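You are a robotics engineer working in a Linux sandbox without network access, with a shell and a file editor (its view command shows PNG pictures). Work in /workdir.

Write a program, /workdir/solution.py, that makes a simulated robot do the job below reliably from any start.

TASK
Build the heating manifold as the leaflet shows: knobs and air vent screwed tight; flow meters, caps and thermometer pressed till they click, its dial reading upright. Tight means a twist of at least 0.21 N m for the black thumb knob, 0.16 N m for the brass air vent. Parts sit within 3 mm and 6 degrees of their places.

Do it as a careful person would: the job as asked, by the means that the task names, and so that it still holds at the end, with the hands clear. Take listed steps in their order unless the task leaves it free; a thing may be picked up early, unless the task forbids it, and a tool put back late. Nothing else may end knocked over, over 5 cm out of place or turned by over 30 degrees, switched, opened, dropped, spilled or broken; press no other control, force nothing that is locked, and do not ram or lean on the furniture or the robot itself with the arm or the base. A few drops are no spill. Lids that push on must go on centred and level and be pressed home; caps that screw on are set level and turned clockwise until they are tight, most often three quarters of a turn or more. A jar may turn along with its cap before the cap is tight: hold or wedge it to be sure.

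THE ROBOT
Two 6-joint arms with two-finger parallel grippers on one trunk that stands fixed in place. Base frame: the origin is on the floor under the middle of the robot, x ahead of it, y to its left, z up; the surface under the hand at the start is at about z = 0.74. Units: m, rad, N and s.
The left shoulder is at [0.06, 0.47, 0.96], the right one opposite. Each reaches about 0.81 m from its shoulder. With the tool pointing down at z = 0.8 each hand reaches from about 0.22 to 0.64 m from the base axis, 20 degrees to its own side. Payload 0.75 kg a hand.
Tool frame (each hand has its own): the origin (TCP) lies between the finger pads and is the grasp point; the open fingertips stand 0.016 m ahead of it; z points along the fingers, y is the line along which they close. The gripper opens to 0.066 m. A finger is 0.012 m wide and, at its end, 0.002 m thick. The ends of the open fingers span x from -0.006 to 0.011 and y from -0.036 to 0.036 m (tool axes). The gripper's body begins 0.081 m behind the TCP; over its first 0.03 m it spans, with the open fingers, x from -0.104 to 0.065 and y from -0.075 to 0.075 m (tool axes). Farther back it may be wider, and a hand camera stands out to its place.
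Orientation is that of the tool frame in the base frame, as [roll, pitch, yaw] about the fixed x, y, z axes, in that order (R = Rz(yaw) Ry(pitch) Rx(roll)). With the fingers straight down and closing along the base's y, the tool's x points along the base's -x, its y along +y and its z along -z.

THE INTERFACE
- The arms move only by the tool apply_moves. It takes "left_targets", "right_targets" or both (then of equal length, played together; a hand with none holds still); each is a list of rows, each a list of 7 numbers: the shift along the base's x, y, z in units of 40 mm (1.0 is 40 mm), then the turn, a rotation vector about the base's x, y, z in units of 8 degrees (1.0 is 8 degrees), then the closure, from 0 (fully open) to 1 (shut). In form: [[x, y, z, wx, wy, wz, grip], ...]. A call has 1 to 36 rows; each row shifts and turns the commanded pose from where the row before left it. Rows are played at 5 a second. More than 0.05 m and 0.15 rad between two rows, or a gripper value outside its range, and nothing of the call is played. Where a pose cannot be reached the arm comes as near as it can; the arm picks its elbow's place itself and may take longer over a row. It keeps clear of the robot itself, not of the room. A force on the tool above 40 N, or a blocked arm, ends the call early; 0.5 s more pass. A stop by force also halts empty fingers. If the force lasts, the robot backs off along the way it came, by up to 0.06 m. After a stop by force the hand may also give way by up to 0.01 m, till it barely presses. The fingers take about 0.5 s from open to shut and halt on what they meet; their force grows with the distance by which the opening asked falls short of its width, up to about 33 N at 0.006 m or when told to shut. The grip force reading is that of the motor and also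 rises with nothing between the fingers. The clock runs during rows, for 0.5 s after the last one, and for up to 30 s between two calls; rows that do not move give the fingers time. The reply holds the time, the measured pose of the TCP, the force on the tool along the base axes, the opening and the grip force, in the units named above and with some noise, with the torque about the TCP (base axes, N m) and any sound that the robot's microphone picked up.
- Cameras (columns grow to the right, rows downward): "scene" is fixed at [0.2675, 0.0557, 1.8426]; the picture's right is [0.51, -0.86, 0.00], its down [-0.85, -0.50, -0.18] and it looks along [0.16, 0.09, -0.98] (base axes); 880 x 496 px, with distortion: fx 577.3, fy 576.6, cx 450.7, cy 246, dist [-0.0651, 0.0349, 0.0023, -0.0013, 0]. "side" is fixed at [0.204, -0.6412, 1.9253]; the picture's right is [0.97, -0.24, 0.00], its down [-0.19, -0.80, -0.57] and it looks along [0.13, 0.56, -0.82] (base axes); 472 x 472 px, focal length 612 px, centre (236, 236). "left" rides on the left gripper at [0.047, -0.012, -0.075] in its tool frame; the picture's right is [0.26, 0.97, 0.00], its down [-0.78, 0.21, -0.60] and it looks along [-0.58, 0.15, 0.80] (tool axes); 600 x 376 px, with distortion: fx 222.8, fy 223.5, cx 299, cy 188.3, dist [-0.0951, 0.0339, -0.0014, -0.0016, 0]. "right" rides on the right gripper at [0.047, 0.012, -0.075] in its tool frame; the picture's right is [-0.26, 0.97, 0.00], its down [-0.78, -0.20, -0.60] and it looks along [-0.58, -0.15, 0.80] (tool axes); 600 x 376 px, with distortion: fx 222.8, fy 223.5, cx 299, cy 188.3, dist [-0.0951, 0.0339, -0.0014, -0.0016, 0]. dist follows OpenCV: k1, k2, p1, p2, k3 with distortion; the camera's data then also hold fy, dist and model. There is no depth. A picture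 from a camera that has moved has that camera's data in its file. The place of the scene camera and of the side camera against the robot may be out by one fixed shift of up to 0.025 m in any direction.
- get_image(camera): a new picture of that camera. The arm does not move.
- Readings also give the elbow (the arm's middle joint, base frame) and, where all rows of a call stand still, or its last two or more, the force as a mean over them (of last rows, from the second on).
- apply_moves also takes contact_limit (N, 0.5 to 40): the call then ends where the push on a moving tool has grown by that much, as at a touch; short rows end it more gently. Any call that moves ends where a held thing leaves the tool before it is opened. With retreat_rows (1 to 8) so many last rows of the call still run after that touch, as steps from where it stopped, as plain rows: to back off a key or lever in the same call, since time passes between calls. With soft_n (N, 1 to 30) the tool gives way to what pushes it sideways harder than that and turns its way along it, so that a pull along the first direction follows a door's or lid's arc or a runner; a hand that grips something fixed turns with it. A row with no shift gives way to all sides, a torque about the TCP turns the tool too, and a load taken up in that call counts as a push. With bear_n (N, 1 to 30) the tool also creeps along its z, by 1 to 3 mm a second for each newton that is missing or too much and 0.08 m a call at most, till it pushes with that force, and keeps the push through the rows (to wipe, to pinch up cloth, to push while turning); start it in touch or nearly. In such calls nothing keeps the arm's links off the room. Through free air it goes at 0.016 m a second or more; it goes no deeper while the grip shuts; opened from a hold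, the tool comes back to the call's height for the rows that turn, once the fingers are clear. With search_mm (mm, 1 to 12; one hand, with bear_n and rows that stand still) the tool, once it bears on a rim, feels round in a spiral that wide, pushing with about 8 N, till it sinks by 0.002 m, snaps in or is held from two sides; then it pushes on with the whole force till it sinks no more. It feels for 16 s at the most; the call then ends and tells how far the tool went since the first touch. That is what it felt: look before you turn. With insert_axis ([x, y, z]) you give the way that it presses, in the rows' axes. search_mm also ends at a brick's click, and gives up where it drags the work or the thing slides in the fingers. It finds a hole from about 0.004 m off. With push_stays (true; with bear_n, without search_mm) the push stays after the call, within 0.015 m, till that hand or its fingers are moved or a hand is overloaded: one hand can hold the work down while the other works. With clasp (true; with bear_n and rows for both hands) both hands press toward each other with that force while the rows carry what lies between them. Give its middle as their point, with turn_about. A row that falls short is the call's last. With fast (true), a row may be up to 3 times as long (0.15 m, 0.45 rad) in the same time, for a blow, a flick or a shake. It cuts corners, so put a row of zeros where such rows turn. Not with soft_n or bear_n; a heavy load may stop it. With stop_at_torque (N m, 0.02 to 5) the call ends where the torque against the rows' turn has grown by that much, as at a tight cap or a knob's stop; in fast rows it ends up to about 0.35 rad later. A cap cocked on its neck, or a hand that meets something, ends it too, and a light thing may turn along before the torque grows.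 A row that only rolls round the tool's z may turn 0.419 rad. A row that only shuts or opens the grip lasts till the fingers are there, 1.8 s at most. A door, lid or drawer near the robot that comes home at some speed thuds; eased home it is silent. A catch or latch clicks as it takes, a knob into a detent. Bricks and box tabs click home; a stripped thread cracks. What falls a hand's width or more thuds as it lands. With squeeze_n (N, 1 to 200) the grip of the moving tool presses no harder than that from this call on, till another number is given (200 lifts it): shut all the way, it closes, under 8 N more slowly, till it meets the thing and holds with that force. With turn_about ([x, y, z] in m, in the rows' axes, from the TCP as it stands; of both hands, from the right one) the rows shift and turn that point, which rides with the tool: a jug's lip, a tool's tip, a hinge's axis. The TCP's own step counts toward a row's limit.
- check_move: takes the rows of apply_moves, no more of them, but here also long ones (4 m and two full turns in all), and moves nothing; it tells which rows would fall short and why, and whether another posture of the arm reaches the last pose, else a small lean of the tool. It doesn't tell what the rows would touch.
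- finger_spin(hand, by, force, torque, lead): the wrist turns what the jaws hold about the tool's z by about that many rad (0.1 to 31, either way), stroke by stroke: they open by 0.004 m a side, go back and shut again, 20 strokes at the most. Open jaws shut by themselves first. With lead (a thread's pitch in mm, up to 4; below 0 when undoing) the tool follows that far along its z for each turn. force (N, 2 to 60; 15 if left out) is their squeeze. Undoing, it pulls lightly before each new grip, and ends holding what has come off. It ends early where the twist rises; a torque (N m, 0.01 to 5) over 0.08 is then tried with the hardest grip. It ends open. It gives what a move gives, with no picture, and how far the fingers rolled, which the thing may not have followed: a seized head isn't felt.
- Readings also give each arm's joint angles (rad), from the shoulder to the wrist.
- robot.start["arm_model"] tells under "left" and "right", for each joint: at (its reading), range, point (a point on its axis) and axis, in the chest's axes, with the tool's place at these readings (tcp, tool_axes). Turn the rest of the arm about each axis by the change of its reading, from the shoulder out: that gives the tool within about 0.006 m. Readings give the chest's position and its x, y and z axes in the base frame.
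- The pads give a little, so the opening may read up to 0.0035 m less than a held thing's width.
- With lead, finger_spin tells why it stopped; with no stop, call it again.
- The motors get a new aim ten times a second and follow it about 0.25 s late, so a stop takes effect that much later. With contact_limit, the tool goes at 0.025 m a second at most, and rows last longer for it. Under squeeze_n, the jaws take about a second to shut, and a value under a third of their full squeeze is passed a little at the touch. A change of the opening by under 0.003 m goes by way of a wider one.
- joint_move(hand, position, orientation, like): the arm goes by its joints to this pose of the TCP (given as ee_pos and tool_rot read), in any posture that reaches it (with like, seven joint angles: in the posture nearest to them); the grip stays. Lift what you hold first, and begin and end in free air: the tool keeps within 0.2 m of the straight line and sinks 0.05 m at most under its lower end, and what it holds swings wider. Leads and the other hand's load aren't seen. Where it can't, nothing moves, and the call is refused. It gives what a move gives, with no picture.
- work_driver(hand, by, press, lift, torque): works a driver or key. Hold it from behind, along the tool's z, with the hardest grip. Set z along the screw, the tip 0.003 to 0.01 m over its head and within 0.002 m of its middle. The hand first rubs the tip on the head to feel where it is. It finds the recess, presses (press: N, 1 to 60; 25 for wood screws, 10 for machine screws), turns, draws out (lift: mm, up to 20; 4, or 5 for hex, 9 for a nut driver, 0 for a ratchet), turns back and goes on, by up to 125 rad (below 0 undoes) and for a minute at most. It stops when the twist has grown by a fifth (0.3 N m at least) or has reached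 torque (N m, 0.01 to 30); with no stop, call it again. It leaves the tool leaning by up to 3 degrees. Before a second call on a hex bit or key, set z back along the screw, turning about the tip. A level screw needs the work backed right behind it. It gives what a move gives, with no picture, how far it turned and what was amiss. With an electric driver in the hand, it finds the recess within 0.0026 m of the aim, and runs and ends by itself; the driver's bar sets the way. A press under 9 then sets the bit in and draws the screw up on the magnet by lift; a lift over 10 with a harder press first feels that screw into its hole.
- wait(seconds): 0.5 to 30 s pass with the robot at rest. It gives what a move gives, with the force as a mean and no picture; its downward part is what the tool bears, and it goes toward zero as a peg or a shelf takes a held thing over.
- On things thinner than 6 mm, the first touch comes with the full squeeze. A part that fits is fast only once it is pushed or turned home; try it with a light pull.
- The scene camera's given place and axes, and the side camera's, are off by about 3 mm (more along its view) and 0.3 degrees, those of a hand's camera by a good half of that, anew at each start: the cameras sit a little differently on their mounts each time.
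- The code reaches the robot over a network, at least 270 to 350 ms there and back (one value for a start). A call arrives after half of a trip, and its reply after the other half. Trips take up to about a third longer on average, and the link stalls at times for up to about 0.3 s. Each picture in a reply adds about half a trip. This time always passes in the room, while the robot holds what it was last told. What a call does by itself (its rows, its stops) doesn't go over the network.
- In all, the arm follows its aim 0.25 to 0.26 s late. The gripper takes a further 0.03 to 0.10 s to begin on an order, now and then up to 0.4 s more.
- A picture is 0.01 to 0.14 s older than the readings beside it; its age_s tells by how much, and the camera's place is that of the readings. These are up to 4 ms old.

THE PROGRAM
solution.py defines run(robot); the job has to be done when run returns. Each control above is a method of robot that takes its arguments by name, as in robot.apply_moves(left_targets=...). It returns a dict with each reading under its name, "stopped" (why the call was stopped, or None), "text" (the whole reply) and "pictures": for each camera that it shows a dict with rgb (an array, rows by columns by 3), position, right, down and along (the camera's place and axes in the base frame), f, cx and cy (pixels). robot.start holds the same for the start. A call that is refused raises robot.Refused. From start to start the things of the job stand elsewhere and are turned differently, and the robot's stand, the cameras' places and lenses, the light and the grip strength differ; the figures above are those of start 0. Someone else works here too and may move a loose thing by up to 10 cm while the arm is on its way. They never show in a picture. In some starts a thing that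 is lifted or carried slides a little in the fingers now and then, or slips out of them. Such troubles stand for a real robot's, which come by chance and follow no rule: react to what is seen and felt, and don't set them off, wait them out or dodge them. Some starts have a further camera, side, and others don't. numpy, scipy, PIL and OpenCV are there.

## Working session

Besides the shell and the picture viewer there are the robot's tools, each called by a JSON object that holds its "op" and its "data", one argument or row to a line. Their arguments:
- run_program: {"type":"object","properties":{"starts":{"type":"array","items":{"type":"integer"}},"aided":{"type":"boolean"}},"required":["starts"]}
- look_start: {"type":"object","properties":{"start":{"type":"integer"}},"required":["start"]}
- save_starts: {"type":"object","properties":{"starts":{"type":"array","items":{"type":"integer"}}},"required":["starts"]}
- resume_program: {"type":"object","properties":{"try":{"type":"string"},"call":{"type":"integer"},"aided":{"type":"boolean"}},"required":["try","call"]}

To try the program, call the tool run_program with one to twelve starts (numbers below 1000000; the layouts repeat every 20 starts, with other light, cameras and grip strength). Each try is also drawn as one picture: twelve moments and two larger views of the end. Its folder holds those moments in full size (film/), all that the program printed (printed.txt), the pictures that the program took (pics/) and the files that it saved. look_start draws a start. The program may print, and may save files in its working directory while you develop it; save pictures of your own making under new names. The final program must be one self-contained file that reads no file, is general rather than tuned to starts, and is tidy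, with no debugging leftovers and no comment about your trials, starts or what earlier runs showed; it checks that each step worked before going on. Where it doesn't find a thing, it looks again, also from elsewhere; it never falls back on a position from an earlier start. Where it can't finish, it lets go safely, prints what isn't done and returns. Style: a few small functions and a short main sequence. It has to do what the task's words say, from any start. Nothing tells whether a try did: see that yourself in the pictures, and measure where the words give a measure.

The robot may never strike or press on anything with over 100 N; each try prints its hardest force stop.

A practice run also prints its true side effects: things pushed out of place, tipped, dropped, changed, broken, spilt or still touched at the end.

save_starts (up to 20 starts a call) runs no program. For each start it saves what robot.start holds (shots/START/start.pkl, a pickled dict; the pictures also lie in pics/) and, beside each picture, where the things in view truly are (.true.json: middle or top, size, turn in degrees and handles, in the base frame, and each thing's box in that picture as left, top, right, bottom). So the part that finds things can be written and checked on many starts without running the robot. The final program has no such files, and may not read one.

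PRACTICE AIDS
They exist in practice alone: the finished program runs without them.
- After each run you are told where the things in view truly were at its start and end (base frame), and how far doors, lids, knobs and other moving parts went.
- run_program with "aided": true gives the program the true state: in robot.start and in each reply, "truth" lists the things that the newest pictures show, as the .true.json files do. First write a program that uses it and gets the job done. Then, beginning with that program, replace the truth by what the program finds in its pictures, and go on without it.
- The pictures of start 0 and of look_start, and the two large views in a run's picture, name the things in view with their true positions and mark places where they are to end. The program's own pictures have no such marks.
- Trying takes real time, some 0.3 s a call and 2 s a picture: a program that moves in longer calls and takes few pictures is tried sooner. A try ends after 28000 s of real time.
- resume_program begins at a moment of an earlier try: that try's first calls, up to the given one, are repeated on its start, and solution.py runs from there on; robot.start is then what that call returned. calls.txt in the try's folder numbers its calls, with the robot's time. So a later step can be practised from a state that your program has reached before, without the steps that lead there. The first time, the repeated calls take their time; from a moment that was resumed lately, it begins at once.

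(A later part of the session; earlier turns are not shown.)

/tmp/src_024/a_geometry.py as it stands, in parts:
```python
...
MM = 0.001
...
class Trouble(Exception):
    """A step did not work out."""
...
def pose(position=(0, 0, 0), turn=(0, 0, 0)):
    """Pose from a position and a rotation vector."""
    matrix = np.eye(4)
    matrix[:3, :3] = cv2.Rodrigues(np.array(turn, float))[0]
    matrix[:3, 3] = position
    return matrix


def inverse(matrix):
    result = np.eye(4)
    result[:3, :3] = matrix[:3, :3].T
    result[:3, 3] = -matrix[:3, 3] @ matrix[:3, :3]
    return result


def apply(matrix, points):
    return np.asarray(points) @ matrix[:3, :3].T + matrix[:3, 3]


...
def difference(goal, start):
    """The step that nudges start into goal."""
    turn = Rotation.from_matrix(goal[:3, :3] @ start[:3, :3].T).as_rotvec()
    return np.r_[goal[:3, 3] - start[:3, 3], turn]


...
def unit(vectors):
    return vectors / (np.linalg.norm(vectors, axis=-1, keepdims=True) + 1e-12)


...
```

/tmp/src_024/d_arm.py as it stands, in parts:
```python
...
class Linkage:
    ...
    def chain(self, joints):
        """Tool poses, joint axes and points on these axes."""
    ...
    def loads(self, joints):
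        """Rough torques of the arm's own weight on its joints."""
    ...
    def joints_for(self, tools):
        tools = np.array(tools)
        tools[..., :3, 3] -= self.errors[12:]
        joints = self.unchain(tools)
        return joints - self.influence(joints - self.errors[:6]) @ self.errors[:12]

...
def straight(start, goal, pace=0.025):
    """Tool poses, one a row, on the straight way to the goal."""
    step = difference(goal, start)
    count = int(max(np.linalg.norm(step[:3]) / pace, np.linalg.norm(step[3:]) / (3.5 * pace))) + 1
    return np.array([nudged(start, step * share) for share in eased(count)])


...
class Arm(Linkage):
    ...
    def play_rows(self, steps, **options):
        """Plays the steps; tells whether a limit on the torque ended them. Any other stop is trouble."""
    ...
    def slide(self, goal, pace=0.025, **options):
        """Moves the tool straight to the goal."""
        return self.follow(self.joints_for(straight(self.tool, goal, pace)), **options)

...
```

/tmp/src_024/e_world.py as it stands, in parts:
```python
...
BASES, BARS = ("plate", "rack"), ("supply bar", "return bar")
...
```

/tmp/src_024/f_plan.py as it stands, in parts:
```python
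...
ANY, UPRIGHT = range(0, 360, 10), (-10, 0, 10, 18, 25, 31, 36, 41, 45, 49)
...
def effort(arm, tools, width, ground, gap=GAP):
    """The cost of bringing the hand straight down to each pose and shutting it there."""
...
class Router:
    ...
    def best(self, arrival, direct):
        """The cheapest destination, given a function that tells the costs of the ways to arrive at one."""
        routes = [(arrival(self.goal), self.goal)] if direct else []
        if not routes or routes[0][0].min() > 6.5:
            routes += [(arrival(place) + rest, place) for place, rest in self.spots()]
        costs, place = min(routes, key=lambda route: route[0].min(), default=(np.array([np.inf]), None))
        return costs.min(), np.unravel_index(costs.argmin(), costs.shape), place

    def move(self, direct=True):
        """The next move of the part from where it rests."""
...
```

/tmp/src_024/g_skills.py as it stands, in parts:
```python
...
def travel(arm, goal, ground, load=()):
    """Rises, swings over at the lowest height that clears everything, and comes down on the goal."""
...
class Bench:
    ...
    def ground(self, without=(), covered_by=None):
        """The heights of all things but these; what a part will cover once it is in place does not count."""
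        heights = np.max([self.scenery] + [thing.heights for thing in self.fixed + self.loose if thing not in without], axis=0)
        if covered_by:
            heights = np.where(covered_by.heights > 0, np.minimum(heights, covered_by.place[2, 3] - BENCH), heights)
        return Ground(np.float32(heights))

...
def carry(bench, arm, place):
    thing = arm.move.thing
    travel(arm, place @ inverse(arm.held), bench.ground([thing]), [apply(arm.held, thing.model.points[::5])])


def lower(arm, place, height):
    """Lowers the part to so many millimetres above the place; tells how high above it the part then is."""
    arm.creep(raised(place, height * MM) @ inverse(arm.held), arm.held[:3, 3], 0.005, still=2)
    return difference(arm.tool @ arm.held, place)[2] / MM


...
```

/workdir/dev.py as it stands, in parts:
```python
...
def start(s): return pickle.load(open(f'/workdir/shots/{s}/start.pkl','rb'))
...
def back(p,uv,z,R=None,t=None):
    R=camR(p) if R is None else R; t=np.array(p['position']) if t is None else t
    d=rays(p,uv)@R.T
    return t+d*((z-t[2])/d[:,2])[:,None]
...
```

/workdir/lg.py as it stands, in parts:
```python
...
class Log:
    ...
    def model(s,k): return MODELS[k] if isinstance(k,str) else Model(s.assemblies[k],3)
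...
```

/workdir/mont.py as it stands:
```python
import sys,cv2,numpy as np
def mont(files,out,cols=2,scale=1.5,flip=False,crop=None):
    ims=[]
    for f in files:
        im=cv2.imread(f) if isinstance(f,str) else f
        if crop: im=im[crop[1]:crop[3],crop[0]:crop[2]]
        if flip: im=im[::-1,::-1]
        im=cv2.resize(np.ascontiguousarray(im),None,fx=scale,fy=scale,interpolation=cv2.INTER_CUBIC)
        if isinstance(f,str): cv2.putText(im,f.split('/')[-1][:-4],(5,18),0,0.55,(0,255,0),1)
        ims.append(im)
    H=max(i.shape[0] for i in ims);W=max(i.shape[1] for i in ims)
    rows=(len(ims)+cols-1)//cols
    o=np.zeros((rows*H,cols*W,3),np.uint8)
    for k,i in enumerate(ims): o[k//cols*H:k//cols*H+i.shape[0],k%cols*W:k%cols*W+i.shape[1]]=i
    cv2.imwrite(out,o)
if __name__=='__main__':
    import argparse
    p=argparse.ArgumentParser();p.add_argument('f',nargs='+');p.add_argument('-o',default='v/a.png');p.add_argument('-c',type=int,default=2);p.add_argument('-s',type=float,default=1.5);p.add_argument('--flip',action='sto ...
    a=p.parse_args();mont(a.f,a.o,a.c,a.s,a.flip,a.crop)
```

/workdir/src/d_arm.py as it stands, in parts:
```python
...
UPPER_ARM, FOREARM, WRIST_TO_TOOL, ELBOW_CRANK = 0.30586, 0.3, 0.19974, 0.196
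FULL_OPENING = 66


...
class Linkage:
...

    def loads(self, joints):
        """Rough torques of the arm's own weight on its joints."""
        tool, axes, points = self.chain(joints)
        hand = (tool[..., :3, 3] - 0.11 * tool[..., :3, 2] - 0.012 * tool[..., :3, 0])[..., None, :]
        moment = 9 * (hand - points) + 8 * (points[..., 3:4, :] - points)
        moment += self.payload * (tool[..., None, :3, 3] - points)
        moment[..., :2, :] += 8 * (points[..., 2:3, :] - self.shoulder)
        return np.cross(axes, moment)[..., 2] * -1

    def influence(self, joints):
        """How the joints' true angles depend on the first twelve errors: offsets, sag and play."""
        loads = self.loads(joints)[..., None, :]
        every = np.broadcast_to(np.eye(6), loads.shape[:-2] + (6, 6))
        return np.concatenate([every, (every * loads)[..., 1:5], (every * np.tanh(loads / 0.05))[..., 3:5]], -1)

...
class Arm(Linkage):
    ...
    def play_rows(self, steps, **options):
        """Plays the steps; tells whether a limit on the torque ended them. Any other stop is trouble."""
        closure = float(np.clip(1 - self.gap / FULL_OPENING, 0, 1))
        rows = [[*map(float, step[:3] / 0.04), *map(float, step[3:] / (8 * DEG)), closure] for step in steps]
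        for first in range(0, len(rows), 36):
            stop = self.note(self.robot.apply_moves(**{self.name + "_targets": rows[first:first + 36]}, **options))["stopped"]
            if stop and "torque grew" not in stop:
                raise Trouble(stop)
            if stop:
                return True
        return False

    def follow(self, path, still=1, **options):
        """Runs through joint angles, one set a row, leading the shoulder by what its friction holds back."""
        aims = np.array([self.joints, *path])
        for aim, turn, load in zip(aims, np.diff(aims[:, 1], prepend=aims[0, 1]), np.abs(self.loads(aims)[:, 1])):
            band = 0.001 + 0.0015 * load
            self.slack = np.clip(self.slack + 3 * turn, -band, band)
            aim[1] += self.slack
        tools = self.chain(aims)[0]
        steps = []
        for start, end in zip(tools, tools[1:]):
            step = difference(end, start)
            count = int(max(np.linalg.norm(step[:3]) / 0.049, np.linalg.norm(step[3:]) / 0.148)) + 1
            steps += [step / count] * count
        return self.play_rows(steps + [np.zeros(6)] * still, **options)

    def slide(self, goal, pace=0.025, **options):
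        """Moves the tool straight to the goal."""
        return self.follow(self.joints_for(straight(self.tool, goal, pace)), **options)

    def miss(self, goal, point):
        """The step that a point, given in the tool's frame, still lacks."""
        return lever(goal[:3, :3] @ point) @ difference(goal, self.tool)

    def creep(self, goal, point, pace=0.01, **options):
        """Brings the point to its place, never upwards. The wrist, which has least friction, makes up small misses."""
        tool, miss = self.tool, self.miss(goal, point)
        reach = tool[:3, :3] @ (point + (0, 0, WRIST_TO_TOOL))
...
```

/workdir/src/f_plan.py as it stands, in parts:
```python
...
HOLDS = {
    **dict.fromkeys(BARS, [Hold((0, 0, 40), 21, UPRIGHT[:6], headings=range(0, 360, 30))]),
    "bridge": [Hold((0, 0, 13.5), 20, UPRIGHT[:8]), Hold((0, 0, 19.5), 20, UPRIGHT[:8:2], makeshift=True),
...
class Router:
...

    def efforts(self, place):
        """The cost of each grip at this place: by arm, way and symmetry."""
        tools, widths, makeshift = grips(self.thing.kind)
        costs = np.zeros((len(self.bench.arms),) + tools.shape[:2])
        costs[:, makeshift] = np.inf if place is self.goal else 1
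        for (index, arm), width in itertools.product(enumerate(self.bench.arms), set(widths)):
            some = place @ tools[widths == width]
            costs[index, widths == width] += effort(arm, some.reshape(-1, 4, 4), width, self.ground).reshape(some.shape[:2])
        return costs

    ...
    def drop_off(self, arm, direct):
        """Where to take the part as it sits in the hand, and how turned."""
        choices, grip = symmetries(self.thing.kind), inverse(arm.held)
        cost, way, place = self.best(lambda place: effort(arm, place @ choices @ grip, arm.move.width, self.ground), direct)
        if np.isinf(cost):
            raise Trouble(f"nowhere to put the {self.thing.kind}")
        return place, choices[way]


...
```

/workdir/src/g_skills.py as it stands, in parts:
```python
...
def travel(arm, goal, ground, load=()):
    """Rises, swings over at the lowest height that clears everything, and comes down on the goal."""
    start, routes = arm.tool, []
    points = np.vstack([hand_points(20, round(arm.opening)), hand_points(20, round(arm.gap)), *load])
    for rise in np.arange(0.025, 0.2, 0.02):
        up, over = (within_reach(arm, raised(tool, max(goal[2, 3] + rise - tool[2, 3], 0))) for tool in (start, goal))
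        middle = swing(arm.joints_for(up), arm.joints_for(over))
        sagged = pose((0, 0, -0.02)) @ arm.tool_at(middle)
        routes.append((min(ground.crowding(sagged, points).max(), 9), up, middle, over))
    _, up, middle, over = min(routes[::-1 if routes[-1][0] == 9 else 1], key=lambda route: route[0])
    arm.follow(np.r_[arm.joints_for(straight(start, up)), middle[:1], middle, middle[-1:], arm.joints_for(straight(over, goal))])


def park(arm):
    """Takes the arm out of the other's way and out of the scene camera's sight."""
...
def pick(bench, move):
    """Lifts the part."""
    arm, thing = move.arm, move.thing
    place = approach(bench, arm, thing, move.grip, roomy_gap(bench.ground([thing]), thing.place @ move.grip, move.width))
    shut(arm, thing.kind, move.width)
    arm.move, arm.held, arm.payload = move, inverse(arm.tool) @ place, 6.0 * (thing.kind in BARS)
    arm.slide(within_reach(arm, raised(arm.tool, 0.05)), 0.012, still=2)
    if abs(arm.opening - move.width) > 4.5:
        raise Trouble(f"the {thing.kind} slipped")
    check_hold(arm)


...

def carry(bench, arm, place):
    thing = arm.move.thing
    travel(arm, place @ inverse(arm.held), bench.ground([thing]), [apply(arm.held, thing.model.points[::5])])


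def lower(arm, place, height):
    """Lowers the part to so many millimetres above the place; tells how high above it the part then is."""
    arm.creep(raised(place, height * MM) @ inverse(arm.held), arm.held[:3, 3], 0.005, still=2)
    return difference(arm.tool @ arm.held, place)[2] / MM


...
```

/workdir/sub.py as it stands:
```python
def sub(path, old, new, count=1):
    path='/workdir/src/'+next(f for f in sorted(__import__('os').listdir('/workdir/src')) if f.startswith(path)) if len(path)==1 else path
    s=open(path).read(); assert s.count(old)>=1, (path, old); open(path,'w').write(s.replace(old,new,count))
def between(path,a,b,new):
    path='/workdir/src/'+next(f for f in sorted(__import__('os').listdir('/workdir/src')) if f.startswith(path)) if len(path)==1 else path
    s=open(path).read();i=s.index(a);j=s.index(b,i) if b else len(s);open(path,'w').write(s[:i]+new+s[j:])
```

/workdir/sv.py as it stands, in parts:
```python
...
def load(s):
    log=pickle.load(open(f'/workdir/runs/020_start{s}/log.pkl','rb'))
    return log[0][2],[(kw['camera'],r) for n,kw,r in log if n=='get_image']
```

View /workdir/runs/024_start142/film.png

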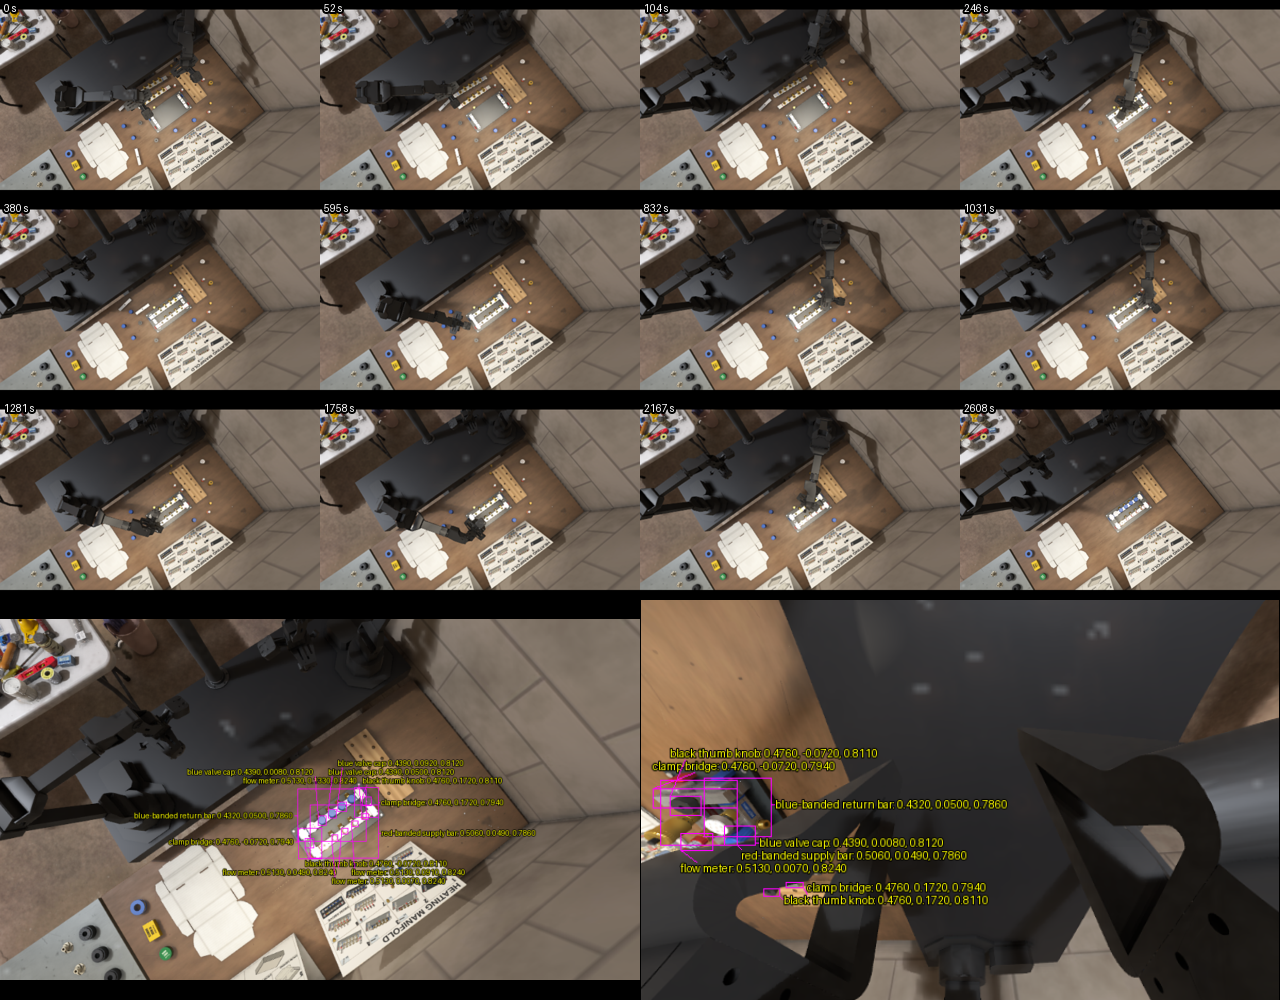

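```bash
cd /workdir && sed -n 1246,1297p runs/024_start142/log.txt | cut -c1-170; sed -n 440,500p runs/024_start142/log.txt | cut -c1-150 | grep -v "fit#\|settle\|shut"; ls runs/024_start142/pics | tail -3; cat replay.py
```

```text
1136  2523 do_step 19
1136  2523   next_move 19 -> Move(1.7 thermometer(304.2 470.3 740.6|0.0 -0.6 y134.6) L tilt26 w35 own)
1136  2523   pick Move(1.7 thermometer(304.2 470.3 740.6|0.0 -0.6 y134.6) L tilt26 w35 own)
1136  2523     approach L thermometer(304.2 470.3 740.6|0.0 -0.6 y134.6) (-0.1 0.2 37.7|12.2 -21.5 y120.0) 59
1137  2531       travel R (9.3 -226.6 1008.0|-0.0 0.0 y-79.0) ->  [-3.1 -2.3 -21.2|-1.3 0.3 -0.1]
1139  2541       travel L (304.1 469.7 833.3|6.4 24.6 y-105.5) ->  [0.9 2.6 1.5|-0.4 -0.7 0.2]
1140  2541       fit#401 thermometer 0.73/1.00 [2.0 -2.3 0.9|-0.5 -0.0 0.0]
1143  2545       fit#402 thermometer 0.70/1.00 [0.7 -0.7 0.1|-0.1 -0.1 -0.0]
1144  2547       settle L (306.7 467.1 779.3|6.5 24.0 y-105.4) -> True [0.4 -0.5 0.4|-0.9 0.5 -0.2]
1144  2547       -> (306.9 467.2 741.6|-0.1 0.1 y134.6)
1145  2549     shut L thermometer 35 ->  w34.2 F[1 0 3]
1147  2552     fit#403 thermometer 0.68/1.00 [-0.9 0.2 -0.2|-0.1 0.0 0.1]
1147  2552     fit#404 thermometer 0.68/1.00 [-1.0 0.3 -0.2|-0.1 0.0 0.2]
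1147  2552   drop_off L True -> (425.0 -40.6 796.0|0.0 0.0 y0.4),(0.0 0.0 0.0|0.0 0.0 y0.0)
1147  2552   mount L thermometer@(0, -84, 31) (0.0 0.0 0.0|0.0 0.0 y0.0)
1147  2552     insert L thermometer@(0, -84, 31) (0.0 0.0 0.0|0.0 0.0 y0.0)
1148  2560       travel L (425.0 -40.7 885.1|13.0 -22.1 y121.1) ->  [-2.5 0.4 13.1|-1.6 -2.3 0.2]
1148  2560       offer L thermometer@(0, -84, 31) (0.0 0.0 0.0|0.0 0.0 y0.0)
1149  2562         lower L (425.0 -40.6 795.0|0.0 0.0 y0.4) 35 -> 36.64 [2.0 2.3 36.6|-0.5 0.2 0.3]w34.2 F[ 12 -14  -3]
1150  2562         fit#405 thermometer 0.65/1.00 [0.4 -0.2 -0.3|-0.8 -1.2 -0.6]
1150  2562         fit#406 thermometer 0.65/1.00 [0.5 -0.2 -0.3|-0.7 -1.3 -0.9]
1150  2562         fit#407 assembly 0.57/0.23 [1.2 0.5 1.6|-0.2 -0.5 0.1]
1151  2564         lower L (426.1 -40.0 796.9|-0.5 0.2 y0.5) 26 -> 21.87 [-3.9 1.5 21.9|0.3 0.0 -0.2]w34.2 F[-8 10  0]
1152  2564         fit#408 thermometer 0.65/1.00 [-0.8 1.0 0.6|0.5 0.5 -0.2]
1152  2564         fit#409 thermometer 0.66/0.97 [-0.9 1.0 0.6|0.5 0.5 -0.3]
1152  2564         fit#410 assembly 0.54/0.24 [1.8 0.1 1.2|-0.2 -0.6 -0.3]
1152  2564         -> (426.1 -40.5 796.5|-0.6 0.2 y0.2)
1158  2573       settle L (426.6 -41.4 853.3|12.9 -22.0 y120.9) -> True [0.6 -0.0 1.6|-0.6 1.0 0.4]
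1159  2575       lower L (426.1 -40.5 796.5|-0.6 0.2 y0.2) 15 -> 14.99 [0.4 -0.2 15.0|0.5 -1.1 0.3]w34.2 F[-1  2  2]
1160  2576       lower L (426.1 -40.5 796.5|-0.6 0.2 y0.2) 6 -> 12.93 [1.2 -1.1 12.9|0.3 -1.2 0.2]w34.2 F[-2  2  8]
1161  2579       offer L thermometer@(0, -84, 31) (0.0 0.0 0.0|0.0 0.0 y0.0)
1162  2581         lower L (425.0 -40.6 795.0|0.0 0.0 y0.4) 35 -> 36.45 [0.1 0.1 36.4|0.3 -1.3 -0.3]w34.2 F[ 1 -1  3]
1163  2581         fit#411 thermometer 0.66/1.00 [0.7 -0.8 -0.7|0.5 0.1 -0.2]
1163  2581         fit#412 thermometer 0.66/1.00 [0.7 -0.8 -0.7|0.5 0.1 0.4]
1163  2581         fit#413 assembly 0.61/0.22 [1.5 0.6 1.7|-0.1 -0.5 0.0]
1164  2584         lower L (426.2 -39.9 797.0|-0.5 0.1 y0.5) 26 -> 23.93 [-0.2 0.1 23.9|1.4 -0.4 0.0]w34.2 F[-4  4  1]
1165  2584         fit#414 thermometer 0.64/1.00 [0.2 0.1 -0.0|0.2 -0.3 0.0]
1165  2584         fit#415 thermometer 0.65/1.00 [-1.0 1.1 0.7|0.4 0.6 -0.1]
1165  2584         fit#416 assembly 0.55/0.23 [1.7 0.3 1.8|-0.2 -0.6 -0.1]
1165  2584         -> (426.2 -40.2 797.1|-0.6 0.2 y0.3)
1167  2587       settle L (425.9 -40.0 854.6|12.9 -22.5 y121.6) -> True [0.5 0.1 2.0|-0.2 -0.1 0.1]
1168  2589       lower L (426.2 -40.2 797.1|-0.6 0.2 y0.3) 15 -> 12.89 [-1.0 1.8 12.9|0.5 0.3 0.4]w34.2 F[-2  3  2]
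1169  2591       lower L (426.2 -40.2 797.1|-0.6 0.2 y0.3) 6 -> 9.308 [0.4 -0.9 9.3|-0.3 -0.5 -0.3]w34.2 F[ 3 -3  4]
1170  2592       lower L (426.2 -40.2 797.1|-0.6 0.2 y0.3) 1 -> 5.821 [0.6 -1.0 5.8|-0.4 -0.4 -0.1]w34.2 F[-1  1  7]
1171  2594         !! apply_moves None | heard: snap
1172  2596     press L ->  w34.2 F[-2  2  0] clicked True
1174  2599     let_go L 59 -> 
1174  2599   check_seat L thermometer(425.0 -40.6 796.0|0.0 0.0 y0.4) thermometer@(0, -84, 31)
1175  2599     fit#417 assembly 0.61/0.11 [1.4 0.4 0.8|0.0 -0.2 0.1]
1175  2599     fit#418 thermometer 0.63/1.00 [0.3 0.4 -1.0|-0.1 -0.2 -0.0]
1175  2599 free_hands 
1176  2607   travel L (9.3 226.6 1008.0|-0.0 -0.0 y79.0) ->  [-4.5 2.9 -13.7|1.4 -0.0 0.4]
 378   887     swivel L -180 -> False (460.0 163.8 832.1|-2.0 1.3 y39.8)w28.2 F[0 1 0]
 380   897     swivel L 180.1 0.001689 -> False (462.4 168.6 833.8|0.2 0.1 y-140.3)w43.3 F[10 -7 -3]
 384   908     swivel L -180 -> False (460.0 163.3 832.1|-2.5 1.9 y40.5)w28.5 F[ 5 -3  2]
 386   918     swivel L 179.4 0.002039 -> False (464.1 165.6 832.3|0.5 -0.6 y-140.9)w43.4 F[11 -7 -4]
 389   928     swivel L -180 -> False (460.0 163.3 831.5|-2.4 1.9 y40.0)w28.3 F[ 4 -2  0]
 391   938     swivel L 180 0.002156 -> False (463.0 167.5 833.6|0.4 -0.7 y-140.6)w43.6 F[12 -6 -5]
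 397   952     swivel L -180 -> False (460.1 163.2 822.4|-3.2 1.9 y40.7)w28.5 F[ -3   2 -12]
 399   962     swivel L 179.3 0.01023 -> False (467.3 165.2 836.9|0.8 -0.2 y-140.8)w43.3 F[ 7 -4 -4]
 405   976     swivel L -180 -> False (460.1 162.8 825.5|-3.7 2.1 y40.9)w28.3 F[-3  3 -9]
 407   986     swivel L 179.1 0.006575 -> False (467.7 166.8 834.6|1.0 -0.7 y-140.8)w43.5 F[13 -8 -3]
 411   997     swivel L -180 -> False (459.7 163.1 829.3|-1.6 1.9 y41.0)w28.1 F[ 9 -5 -6]
 413  1007     swivel L 179 0.003143 -> False (462.3 164.8 830.7|-0.6 -0.8 y-141.2)w43.4 F[ 9 -5 -3]
 417  1014         !! apply_moves stopped in row 11 (left hand): the torque grew by the amount asked; the commanded pose is now the measured one | sto
 417  1014     swivel L -180 -> True (464.8 164.8 828.3|-1.1 -0.6 y169.2)w28.3 F[2 0 2]
 419  1019     swivel L 50.81 0.002835 -> False (462.5 166.8 821.8|-0.9 -0.5 y-138.7)w43.0 F[12 -9 -3]
 425  1029         !! apply_moves stopped in row 8 (left hand): the torque grew by the amount asked; the commanded pose is now the measured one | stop
 425  1029     swivel L -180 -> True (462.2 165.2 828.3|-1.2 -0.2 y-174.2)w28.2 F[ 4 -2  2]
 427  1034     swivel L 34.16 0.002981 -> False (459.4 166.6 823.1|-1.4 -0.2 y-137.4)w42.9 F[12 -7 -2]
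 433  1042         !! apply_moves stopped in row 3 (left hand): the torque grew by the amount asked; the commanded pose is now the measured one | stop
 433  1042     swivel L -180 -> True (464.8 167.4 826.1|-0.3 -0.4 y-145.4)w28.2 F[ 4 -1  1]
 435  1044     swivel L 5.415 0.004812 -> False (463.8 169.4 826.1|-0.7 0.0 y-138.2)w43.4 F[ 4 -4 -1]
 439  1049         !! apply_moves stopped in row 3 (left hand): the torque grew by the amount asked; the commanded pose is now the measured one | stop
 439  1049     swivel L -180 -> True (463.1 166.5 827.7|-1.1 -0.9 y-144.7)w28.2 F[ 3 -2  1]
 440  1051     swivel L -10 -> False (463.4 166.4 827.9|-1.2 -0.7 y-148.4)w28.2 F[-7  4  4]
 442  1054     let_go L 43 -> 
 442  1054     -> L
 442  1054   check_seat L knob(461.4 165.8 806.0|0.0 0.0 y0.0) knob@(0, 122, 62)
 443  1054   ->  cpu12
 443  1054 do_step 5
989_left.png
991_left.json
991_left.png
exec(open('/workdir/core.py').read())
import glob,json,time,os,resource
from PIL import Image
def pic_files(folder): return [f for f in sorted(glob.glob(folder+'/pics/*.png'),key=lambda f:int(os.path.basename(f).split('_')[0])) if not os.path.basename(f).startswith('000_')]
def read_pic(f):
    p=json.load(open(f[:-4]+'.json'));p['rgb']=np.array(Image.open(f).convert('RGB'));return p
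class Replay:
    def __init__(s,folder):
        n=folder.rstrip('/').split('start')[-1];s.files=iter(pic_files(folder))
        s.start=pickle.load(open(f'/workdir/shots/{n}/start.pkl','rb')) if os.path.exists(f'/workdir/shots/{n}/start.pkl') else None
    def get_image(s,camera):
        f=next(s.files);assert camera in f,(camera,f);return {'pictures':{camera:read_pic(f)}}
def replay_views(folder):
    global travel,park
    keep=travel,park;travel=park=lambda *a:None
    b=Bench(Replay(folder));views=[b.overview()]+[v for arm in b.arms for v in b.tour(arm)]
    travel,park=keep
    b.scenery[GRID[:,0,0]<PLATFORM_EDGE+np.mean([a.errors[12] for a in b.arms])]=PLATFORM_HEIGHT;b.foreign|=b.scenery>0
    return b,views
WANT=[s.kind for s in STEPS]+['rack']
def rss(): return resource.getrusage(resource.RUSAGE_SELF).ru_maxrss/1024
```

```bash
cd /workdir && python3 lg.py 024_142 418 417f 414 n1175 && grep -n "check_seat" -A2 runs/024_start142/log.txt | grep -v "^--" | cut -c1-130 | grep -v assembly
```

```text
130:  92   225   check_seat L supply bar(498.7 43.9 764.0|0.0 0.0 y0.2) supply bar@(37, 0, 24)
132-  93   225     fit#50 supply bar 0.58/0.77 [0.0 0.3 -0.9|0.4 -1.0 0.4]
169: 114   263   check_seat L return bar(424.7 43.7 764.0|0.0 0.0 y0.2) return bar@(-37, 0, 24)
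171- 115   263     fit#66 return bar 0.61/0.50 [-0.4 -0.3 -1.9|-0.3 0.0 0.3]
285: 210   511   check_seat L bridge(461.4 165.8 787.0|0.0 0.0 y-179.8) bridge@(0, 122, 47)
287- 211   511     fit#108 bridge 0.66/0.76 [-2.1 0.0 -1.2|-0.0 0.0 -0.6]
321: 243   580   check_seat R bridge(462.1 -78.2 787.0|0.0 0.0 y0.2) bridge@(0, -122, 47)
323- 244   580     fit#120 bridge 0.67/0.91 [-0.8 0.6 -0.8|-0.0 -0.1 0.2]
496: 442  1054   check_seat L knob(461.4 165.8 806.0|0.0 0.0 y0.0) knob@(0, 122, 62)
498- 443  1054     fit#168 knob 0.64/1.00 [-0.9 0.4 -1.6|-0.3 -1.6 0.0]
627: 598  1458   check_seat R knob(462.1 -78.2 806.0|0.0 0.0 y0.0) knob@(0, -122, 62)
629- 599  1458     fit#198 knob 0.48/1.00 [0.1 -0.1 0.6|0.4 0.1 0.0]
814: 787  1876   check_seat R vent(499.6 -39.7 799.0|0.0 0.0 y0.0) vent@(0, -84, 32)
816- 788  1876     fit#256 vent 0.52/0.79 [0.8 -0.5 -0.2|0.3 -0.8 0.0]
852: 818  1937   check_seat L flow meter(499.2 2.3 796.0|0.0 0.0 y-29.4) flow meter@(0, -42, 31)
854- 819  1937     fit#268 flow meter 0.58/0.81 [0.0 -0.0 -2.2|0.3 0.5 0.0]
888: 849  1990   check_seat L flow meter(498.8 44.3 796.0|0.0 0.0 y-39.4) flow meter@(0, 0, 31)
890- 850  1990     fit#280 flow meter 0.64/0.85 [-0.1 0.2 -1.5|0.4 0.0 -0.0]
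924: 874  2035   check_seat L flow meter(498.3 86.3 796.0|0.0 0.0 y-19.4) flow meter@(0, 42, 31)
926- 875  2035     fit#292 flow meter 0.61/1.00 [-0.4 0.4 -0.2|0.4 -0.1 0.0]
960: 902  2084   check_seat L flow meter(497.9 128.3 796.0|0.0 0.0 y-39.4) flow meter@(0, 84, 31)
962- 903  2084     fit#304 flow meter 0.61/1.00 [-0.2 0.1 -1.1|-0.2 -0.2 0.0]
994: 934  2137   check_seat L insert(424.7 1.4 798.0|0.0 0.0 y-39.6) insert@(0, -42, 31)
996- 935  2137     fit#316 insert 0.60/0.68 [0.3 -0.0 -2.1|0.7 0.5 0.0]
1028: 956  2178   check_seat L insert(424.4 43.4 798.0|0.0 0.0 y110.4) insert@(0, 0, 31)
1030- 957  2178     fit#328 insert 0.47/1.00 [-0.4 -0.9 -0.3|-0.3 1.0 -0.0]
1062: 983  2228   check_seat L insert(424.0 85.4 798.0|0.0 0.0 y30.4) insert@(0, 42, 31)
1064- 984  2228     fit#340 insert 0.60/0.72 [0.2 0.1 -2.1|0.9 0.7 0.0]
1096:1007  2269   check_seat L insert(423.7 127.4 798.0|0.0 0.0 y-29.6) insert@(0, 84, 31)
1098-1008  2269     fit#352 insert 0.57/0.67 [0.0 0.1 -1.5|0.1 -0.6 -0.0]
1133:1041  2334   check_seat R cap(424.7 1.4 795.5|0.0 0.0 y50.4) cap@(0, -42, 30.5)
1135-1042  2334     fit#364 cap 0.58/1.00 [-0.6 -0.6 -0.1|0.5 0.5 -0.0]
1169:1073  2395   check_seat R cap(424.4 43.4 795.5|0.0 0.0 y130.4) cap@(0, 0, 30.5)
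1171-1074  2395     fit#376 cap 0.37/1.00 [-0.4 -0.4 -1.8|-0.6 0.2 -0.0]
1206:1101  2452   check_seat L cap(424.0 85.4 795.5|0.0 0.0 y-29.6) cap@(0, 42, 30.5)
1208-1102  2452     fit#388 cap 0.50/1.00 [-0.4 0.3 -0.4|-0.4 -1.5 -0.0]
1243:1135  2523   check_seat R cap(423.7 127.4 795.5|0.0 0.0 y170.4) cap@(0, 84, 30.5)
1245-1136  2523     fit#400 cap 0.48/0.81 [-0.5 -0.5 -2.0|0.4 -0.2 0.0]
1293:1174  2599   check_seat L thermometer(425.0 -40.6 796.0|0.0 0.0 y0.4) thermometer@(0, -84, 31)
1295-1175  2599     fit#418 thermometer 0.63/1.00 [0.3 0.4 -1.0|-0.1 -0.2 -0.0]
```

View /workdir/v/a.png

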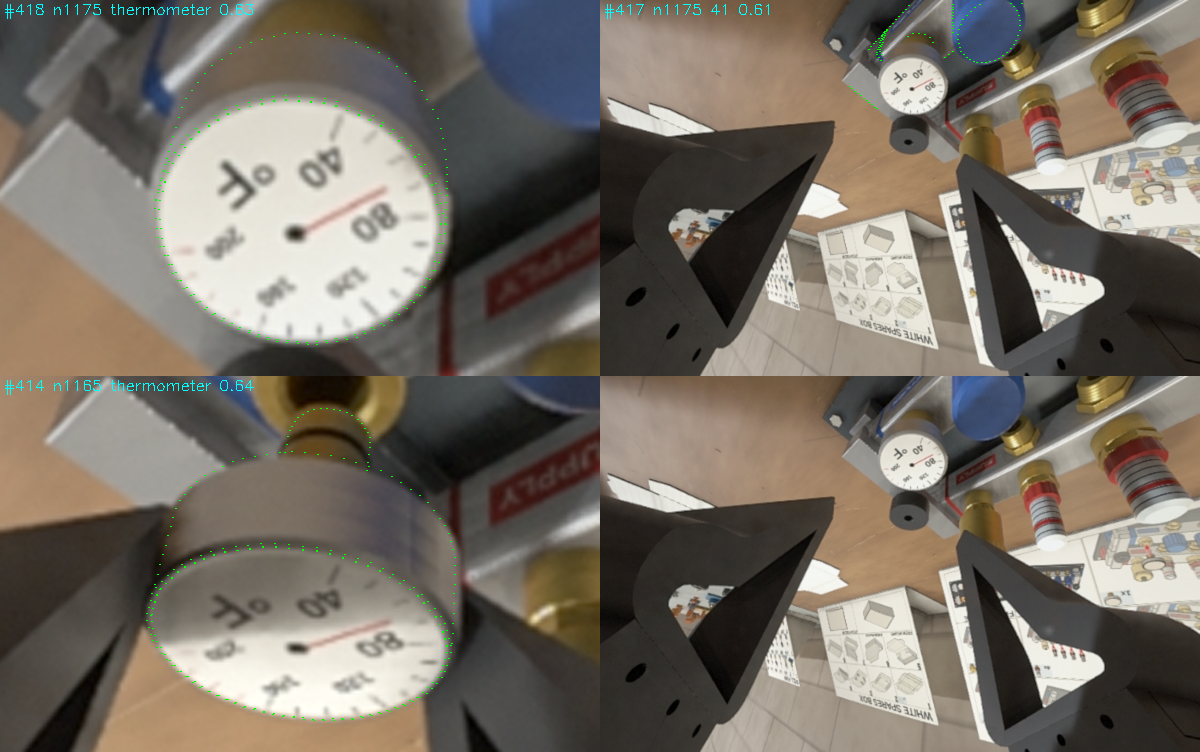

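```bash
cd /workdir && cat sub.py && python3 - <<'E'
import pickle
s=pickle.load(open('shots/120/start.pkl','rb'));print(s['arm_model']['left']['range'],s['arm_model']['right']['range'])
L=pickle.load(open('runs/024_start149/log.pkl','rb'))
for n,name,kw,r in L['calls']:
    if n in(78,79,80): print(n,name,len(kw.get('right_targets',[])),r['clock'] if 'clock' in r else '',r['text'][:400] if n==78 else r['right_joint angles'],list(r)[:30] if n==78 else '')
E
cat t_plan.py tp.sh
```

```text
def sub(path, old, new, count=1):
    path='/workdir/src/'+next(f for f in sorted(__import__('os').listdir('/workdir/src')) if f.startswith(path)) if len(path)==1 else path
    s=open(path).read(); assert s.count(old)>=1, (path, old); open(path,'w').write(s.replace(old,new,count))
def between(path,a,b,new):
    path='/workdir/src/'+next(f for f in sorted(__import__('os').listdir('/workdir/src')) if f.startswith(path)) if len(path)==1 else path
    s=open(path).read();i=s.index(a);j=s.index(b,i) if b else len(s);open(path,'w').write(s[:i]+new+s[j:])
[[-3.05433, 3.05433], [-1.81514, 1.22173], [0.0, 0.0], [0.03491, 3.10669], [-3.05433, 3.05433], [-1.8326, 2.19911], [-3.05433, 3.05433]] [[-3.05433, 3.05433], [-1.81514, 1.22173], [0.0, 0.0], [0.03491, 3.10669], [-3.05433, 3.05433], [-1.8326, 2.19911], [-3.05433, 3.05433]]
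78 get_image 0  taken ['stopped', 'text', 'taken', 'truth']
79 apply_moves 36 214.4 [0.789, 0.571, 0.0, 1.025, 0.414, 2.189, -2.569] 
80 apply_moves 3 215.8 [0.792, 0.569, 0.0, 1.082, 0.393, 2.126, -2.592] 
import os;os.environ['OPENBLAS_NUM_THREADS']='1'
exec(open('replay.py').read())
import sys
cv2.setNumThreads(1)
class Fk: pass
def bench_of(n):
    d=pickle.load(open(f'v/found{n}.pkl','rb'));r=Fk();r.start=pickle.load(open(f'shots/{n}/start.pkl','rb'));b=Bench(r)
    for a,e in zip(b.arms,d['errors']): a.errors=e
    b.plate=Thing('plate',d['plate']);b.fixed=[b.plate]+[Thing(k,p) for k,p,s in d['found'] if k=='rack'];b.loose=[Thing(k,p) for k,p,s in d['found'] if k!='rack'];b.foreign=d['foreign'];b.scenery=d['scenery'];b.scenery[:60]=np.where(b.scenery[:60]>.5,1,0);b.scenery[GRID[:,0,0]<PLATFORM_EDGE+np.mean([a.errors[12] for a in b.arms])]=PLATFORM_HEIGHT;return b
def tilt(T): return np.degrees(np.arccos(np.clip(-T[2,2],-1,1)))
def simulate(n,verbose=False):
    b=bench_of(n);out=[];t=time.time();moves=0
    try:
      for i,step in enumerate(STEPS):
        for k in range(8):
            m=next_move(b,i);a=m.arm;a.move,a.held=m,inverse(m.grip);place,turn=m.router.drop_off(a,m.direct);moves+=1;own=place is m.router.goal
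            T0=m.thing.place@m.grip;T1=place@turn@m.grip;g=m.router.ground
            c=[g.crowding(T[None],hand_points(m.width,m.width+GAP))[0] for T in (T0,T1)]
            line='%s%s:%s(%.0f,%.0f)%s c%.1f t%.0f'%('' if own else '~',a.name[0].upper(),m.thing.kind[:5],*(m.thing.middle[:2]*1000),'' if own else '->(%.0f,%.0f)'%tuple(place[:2,3]*1000),m.cost,tilt(T1))+(' crowd%s/%s'%tuple(c) if max(c)>1 else '')
            if verbose or not own or m.cost>6.5 or max(c)>1: out.append('%d.'%i+line)
            m.thing.place=place@turn
            if own: break
        else: raise Trouble('loop')
        m.thing.place=b.goal(step)@turn
        if step.kind in TORQUES:
            s=best_stroke(b,m.thing)
            if verbose or s[3]<120: out.append('%d.stroke %s %s'%(i,s[0].name[0],s[1:]))
        m.thing.base=b.thing(step.base);b.loose.remove(m.thing);b.fixed.append(m.thing)
    except Trouble as e: out.append('TROUBLE %d %s'%(i,e))
    print(n,'moves',moves,'%.0fs'%(time.time()-t),' | '.join(out),flush=True);return b
if __name__=='__main__':
    for n in sys.argv[1:]: simulate(n,len(sys.argv)==2)
(python3 t_plan.py 120 121 122 123 124 125 126 127 128 129 > /tmp/o1 2>&1 &  python3 t_plan.py 130 131 132 133 134 135 136 137 138 139 > /tmp/o2 2>&1; wait); cat /tmp/o1 /tmp/o2 | python3 -c "
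import sys,re
for l in sys.stdin:
    l=l.replace('np.int64','');l=re.sub(r'\d+\.stroke ([lr]) \[(\d+), \(?[-\d]+\)?, (\d+)\]',r'S\3',l);l=re.sub(r'\d+\.~[LR]:[a-z ]*\([-\d,]*\)->\([-\d,]*\) c[0-4]\.\d t\d+(?= \||$)','~',l);print(l.strip().replace(' | ',' '))
"
```

```bash
cd /workdir && cat > /tmp/e.py <<'E'
from sub import *
sub('d','FULL_OPENING = 66\n','''JOINT_RANGES = np.array([(-3, -1.8, 0.3, -3, 0.1, -3.02), (3, 1.2, 3, 3, 2.12, 3.02)])
FULL_OPENING, SHOULDER_STRENGTH, BAR_WEIGHT = 66, 14.2, 6.0
''')
between('d','    def loads(self, joints):','    def influence','''    def loads(self, joints, payload=None):
        """Rough torques of the weight of the arm and its payload on the joints."""
        tool, axes, points = self.chain(joints)
        hand = (tool[..., :3, 3] - 0.11 * tool[..., :3, 2] - 0.012 * tool[..., :3, 0])[..., None, :]
        moment = 9 * (hand - points) + 8 * (points[..., 3:4, :] - points)
        moment += (payload or self.payload) * (tool[..., None, :3, 3] - points)
        moment[..., :2, :] += 8 * (points[..., 2:3, :] - self.shoulder)
        return np.cross(axes, moment)[..., 2] * -1

    def with_shoulder(self, joints, shoulder):
        """Joint angles that put the tool on the same point with the shoulder at this angle; the hand tilts instead."""
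        goal, joints = self.chain(joints)[0][:3, 3], np.r_[joints[0], shoulder, joints[2:]]
        for _ in range(3):
            tool, axes, points = self.chain(joints)
            joints[::2] += np.linalg.solve(np.cross(axes, tool[:3, 3] - points)[::2].T, goal - tool[:3, 3])
        return joints

''')
between('d','            if stop and "torque grew" not in stop:','    def slide(','''            if stop:
                self.slack = 0.0
                if "torque grew" in stop:
                    return True
                raise Trouble(stop)
        return False

    def follow(self, path, still=1, **options):
        """Runs through joint angles, one set a row, leading the shoulder by what its friction holds back.

        Far out, the shoulder is too weak to rise with a bar in the hand; there the other joints stand in for it.
        """
        aims = [self.joints]
        for aim in path:
            highest = aims[-1][1] - 0.07 * (abs(self.loads(aims[-1])[1]) < SHOULDER_STRENGTH)
            aims.append(np.clip(self.with_shoulder(aim, highest) if self.payload and aim[1] < highest else aim, *JOINT_RANGES))
        aims = np.array(aims)
        for aim, turn, load in zip(aims, np.diff(aims[:, 1], prepend=aims[0, 1]), np.abs(self.loads(aims)[:, 1])):
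            band = 0.001 + 0.0015 * load
            self.slack = np.clip(self.slack + 3 * turn, -band, band)
            aim[1] += self.slack
        tools = self.chain(aims)[0]
        steps = []
        for start, end in zip(tools, tools[1:]):
            step = difference(end, start)
            count = int(max(np.linalg.norm(step[:3]) / 0.049, np.linalg.norm(step[3:]) / 0.148)) + 1
            steps += [step / count] * count
        return self.play_rows(steps + [np.zeros(6)] * still, **options)

''')
# planner
sub('f','''    def efforts(self, place):
        """The cost of each grip''','''    def effort(self, arm, place, grips, width):
        """The cost of each grip at this place, from where the arm must be able to lift the part unless it is the goal."""
        cost = effort(arm, place @ grips, width, self.ground)
        if self.thing.kind in BARS and place is not self.goal:
            load = np.abs(arm.loads(arm.joints_for(place @ grips), BAR_WEIGHT)[:, 1])
            cost += np.interp(load - SHOULDER_STRENGTH, (-1.2, -0.2, 0.5, 3), (0, 1.5, 9, 12))
        return cost

    def efforts(self, place):
        """The cost of each grip''')
sub('f','''            some = place @ tools[widths == width]
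            costs[index, widths == width] += effort(arm, some.reshape(-1, 4, 4), width, self.ground).reshape(some.shape[:2])
''','''            some = tools[widths == width]
            costs[index, widths == width] += self.effort(arm, place, some.reshape(-1, 4, 4), width).reshape(some.shape[:2])
''')
sub('f','self.best(lambda place: effort(arm, place @ choices @ grip, arm.move.width, self.ground), direct)','self.best(lambda place: self.effort(arm, place, choices @ grip, arm.move.width), direct)')
sub('f','''(0, 0, 40), 21, UPRIGHT[:6], headings''','''(0, 0, 40), 21, UPRIGHT[:8], headings''')
sub('f','def effort(self, arm, place, grips, width)','def effort(self, arm, place, tools, width)')
sub('f','effort(arm, place @ grips, width, self.ground)','effort(arm, place @ tools, width, self.ground)')
sub('f','arm.joints_for(place @ grips)','arm.joints_for(place @ tools)')
# skills
sub('g','6.0 * (thing.kind in BARS)','BAR_WEIGHT * (thing.kind in BARS)')
between('g','def carry(','def lower(','''def carry(bench, arm, place):
    """Takes the part over the place; a heavy one a little short of it, because the arm mends a miss best outwards."""
    thing, short = arm.move.thing, 1.7 * MM * arm.payload * unit(arm.shoulder - place[:3, 3]) * (1, 1, 0)
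    travel(arm, pose(short) @ place @ inverse(arm.held), bench.ground([thing]), [apply(arm.held, thing.model.points[::5])])


''')
sub('g','''arm.joints_for(straight(over, goal))])
''','''arm.joints_for(straight(over, goal))])
    if np.linalg.norm(arm.tool[:3, 3] - goal[:3, 3]) > 0.06:
        raise Trouble(f"the {arm.name} hand fell short")
''')
E
python3 - < /tmp/e.py && sed -i 's/a.move,a.held=m,inverse(m.grip);/a.move,a.held=m,inverse(m.grip);ld=abs(a.loads(a.joints_for(m.thing.place@m.grip),6)[1]);/; s/if verbose or not own or m.cost>6.5 or max(c)>1:/line+=" L%.1f"%ld if m.thing.kind in BARS else ""\n            if verbose or not own or m.cost>6.5 or max(c)>1 or m.thing.kind in BARS:/' t_plan.py && time sh tp.sh
```

```text
120 moves 24 17s 0.~L:cap(657,37)->(672,400) c6.7 t44 0.L:suppl(389,107) c1.0 t18 L12.1 1.L:retur(305,43) c0.1 t10 L12.5 ~ ~ S90 S80 ~
121 moves 23 18s 0.~L:knob(601,40)->(286,-80) c5.2 t36 0.L:suppl(365,21) c12.2 t10 L15.3 1.L:retur(220,52) c0.5 t10 L12.6 ~ ~ S110
122 moves 23 19s 0.~L:cap(601,-8)->(308,-188) c6.4 t44 0.L:suppl(311,11) c0.7 t25 L12.8 1.L:retur(231,34) c0.1 t10 L11.9 ~ ~ S110
123 moves 23 21s 0.L:suppl(401,13) c2.9 t36 L13.9 1.L:retur(313,58) c0.3 t18 L12.2 ~ ~ S100 ~
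124 moves 24 19s 0.L:suppl(326,34) c0.8 t18 L12.7 1.L:retur(258,56) c0.5 t10 L12.4 ~ ~ S110 9.~L:cap(618,47)->(328,46) c5.8 t41 ~
125 moves 22 16s 0.L:suppl(343,55) c0.7 t25 L12.3 1.~L:bridg(391,3)->(338,56) c7.1 t10 crowd3.0/0.0 1.L:retur(264,-18) c2.3 t10 L13.9 ~ S110
126 moves 23 25s 0.L:suppl(341,62) c0.7 t18 L12.8 1.L:retur(257,77) c0.1 t10 L11.7 ~ S110 8.~L:cap(597,38)->(314,62) c6.8 t41 crowd1.2/0.0 ~
127 moves 24 22s 0.L:suppl(329,31) c1.1 t25 L13.2 1.L:retur(224,5) c0.4 t18 L13.0 ~ ~ 6.~L:vent(386,235)->(342,228) c10.5 t0 crowd3.3/0.0 S110 ~
128 moves 24 17s 0.~L:cap(621,34)->(618,298) c6.2 t41 0.L:suppl(343,81) c0.7 t25 L11.8 1.L:retur(261,59) c0.1 t10 L11.9 ~ 3.~R:bridg(239,-210)->(292,-46) c6.3 t10 ~ S110 19.L:therm(609,430) c6.3 t18 crowd0.0/1.2
129 moves 24 16s ~ 0.~R:knob(592,-22)->(338,-102) c8.8 t41 0.L:suppl(336,89) c0.3 t18 L11.9 1.L:retur(247,115) c0.0 t0 L10.9 ~ S90 ~
130 moves 23 35s 0.~R:cap(582,-8)->(558,-164) c6.2 t36 0.L:suppl(324,51) c0.7 t25 L12.3 1.L:retur(257,51) c0.5 t10 L12.8 ~ ~ S110 10.L:flow (243,401) c6.8 t56 crowd3.0/0.0
131 moves 23 20s 0.~L:flow (386,83)->(692,246) c5.9 t45 0.L:suppl(341,51) c0.7 t18 L12.4 1.L:retur(254,5) c0.1 t10 L12.9 ~ ~ S90 19.L:therm(567,294) c4.2 t25 crowd3.0/0.0
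132 moves 22 13s 0.~R:cap(615,-22)->(454,-176) c6.9 t45 0.L:suppl(336,41) c0.7 t18 L12.9 1.L:retur(223,37) c0.3 t10 L12.1 ~ S110
133 moves 24 18s 0.~L:therm(630,134)->(334,432) c6.8 t18 0.~L:cap(658,41)->(662,266) c8.4 t50 0.L:suppl(391,91) c6.4 t25 L14.2 1.L:retur(294,70) c0.3 t18 L11.8 ~ ~ S100 S100
134 moves 23 20s 0.L:suppl(385,111) c0.8 t25 L12.1 1.L:retur(274,109) c0.1 t10 L11.1 ~ S100 S80 17.R:cap(646,-35) c5.9 t49 crowd0.0/1.2 ~ ~
135 moves 26 27s 0.~L:cap(647,80)->(390,228) c5.6 t41 0.L:suppl(380,28) c1.9 t25 L13.8 1.L:retur(309,114) c0.1 t10 L11.6 ~ ~ S90 S80 ~ ~ 19.~L:therm(641,225)->(370,114) c5.8 t36
136 moves 23 42s 0.L:suppl(322,29) c0.7 t25 L12.9 1.L:retur(230,66) c0.1 t10 L11.5 ~ S110 10.~L:flow (581,362)->(300,149) c7.5 t5 14.~L:inser(552,300)->(300,134) c6.3 t14
137 moves 23 15s 0.~L:knob(584,-16)->(602,302) c9.5 t49 0.L:suppl(341,101) c2.0 t18 L13.5 1.L:retur(266,32) c0.1 t10 L13.0 ~ S110 ~
138 moves 25 19s 0.~L:inser(671,122)->(332,-148) c6.7 t41 0.~L:cap(644,36)->(524,408) c8.4 t50 0.~L:suppl(414,-1)->(358,415) c9.2 t41 L14.0 0.L:suppl(358,408) c1.8 t31 L7.9 1.L:retur(299,50) c0.4 t18 L12.3 ~ ~ S100 19.L:therm(622,202) c4.2 t25 crowd0.0/1.2
139 moves 26 25s 0.~L:cap(653,71)->(490,538) c6.6 t44 0.L:suppl(361,162) c0.3 t18 L11.0 1.L:retur(289,142) c0.1 t0 L11.1 3.~R:bridg(557,-56)->(350,74) c6.1 t31 ~ S100 S100 10.~L:cap(655,185)->(350,144) c5.1 t36 ~ ~
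real	3m55.546s
user	7m2.082s
sys	0m2.287s
```

```bash
cd /workdir && sed -i 's/(0, 1.5, 9, 12))/(0, 1.5, 15, 40))/' src/f_plan.py && (python3 t_plan.py 121 > /tmp/o1 & python3 t_plan.py 133 > /tmp/o2; wait; cut -c1-500 /tmp/o1 /tmp/o2)
```

```text
121 moves 23 17s 0.~L:knob(601,40)->(286,-80) c5.2 t36 | 0.L:suppl(365,21) c20.6 t25 L14.9 | 1.L:retur(220,52) c0.5 t10 L12.6 | 2.~R:bridg(427,-162)->(314,32) c2.2 t10 | 2.L:bridg(314,32) c0.1 t0 | 3.~R:bridg(563,-103)->(314,32) c4.9 t18 | 3.R:bridg(314,32) c0.4 t18 | 4.L:knob(286,-80) c0.3 t18 | 4.stroke l [0, np.int64(50), 180] | 5.R:knob(377,-309) c0.4 t10 | 5.stroke r [18, np.int64(120), 150] | 6.L:vent(346,392) c2.0 t36 | 6.stroke r [36, np.int64(100), 110] | 7.L:flow (509,422) c1.3 t31 | 8
133 moves 24 17s 0.~L:therm(630,134)->(334,432) c6.8 t18 | 0.~L:cap(658,41)->(662,266) c8.4 t50 | 0.L:suppl(391,91) c8.4 t25 L14.2 | 1.L:retur(294,70) c0.3 t18 L11.8 | 2.~R:bridg(292,-177)->(372,-6) c2.4 t0 | 2.L:bridg(372,-6) c0.1 t10 | 3.R:bridg(409,-145) c1.3 t25 | 4.~R:knob(491,-139)->(372,64) c2.3 t18 | 4.L:knob(372,64) c0.1 t10 | 4.stroke l [0, np.int64(60), 180] | 5.R:knob(548,-196) c0.6 t25 | 5.stroke r [36, np.int64(90), 100] | 6.L:vent(380,372) c2.7 t44 | 6.stroke r [45, np.int64(90), 
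```

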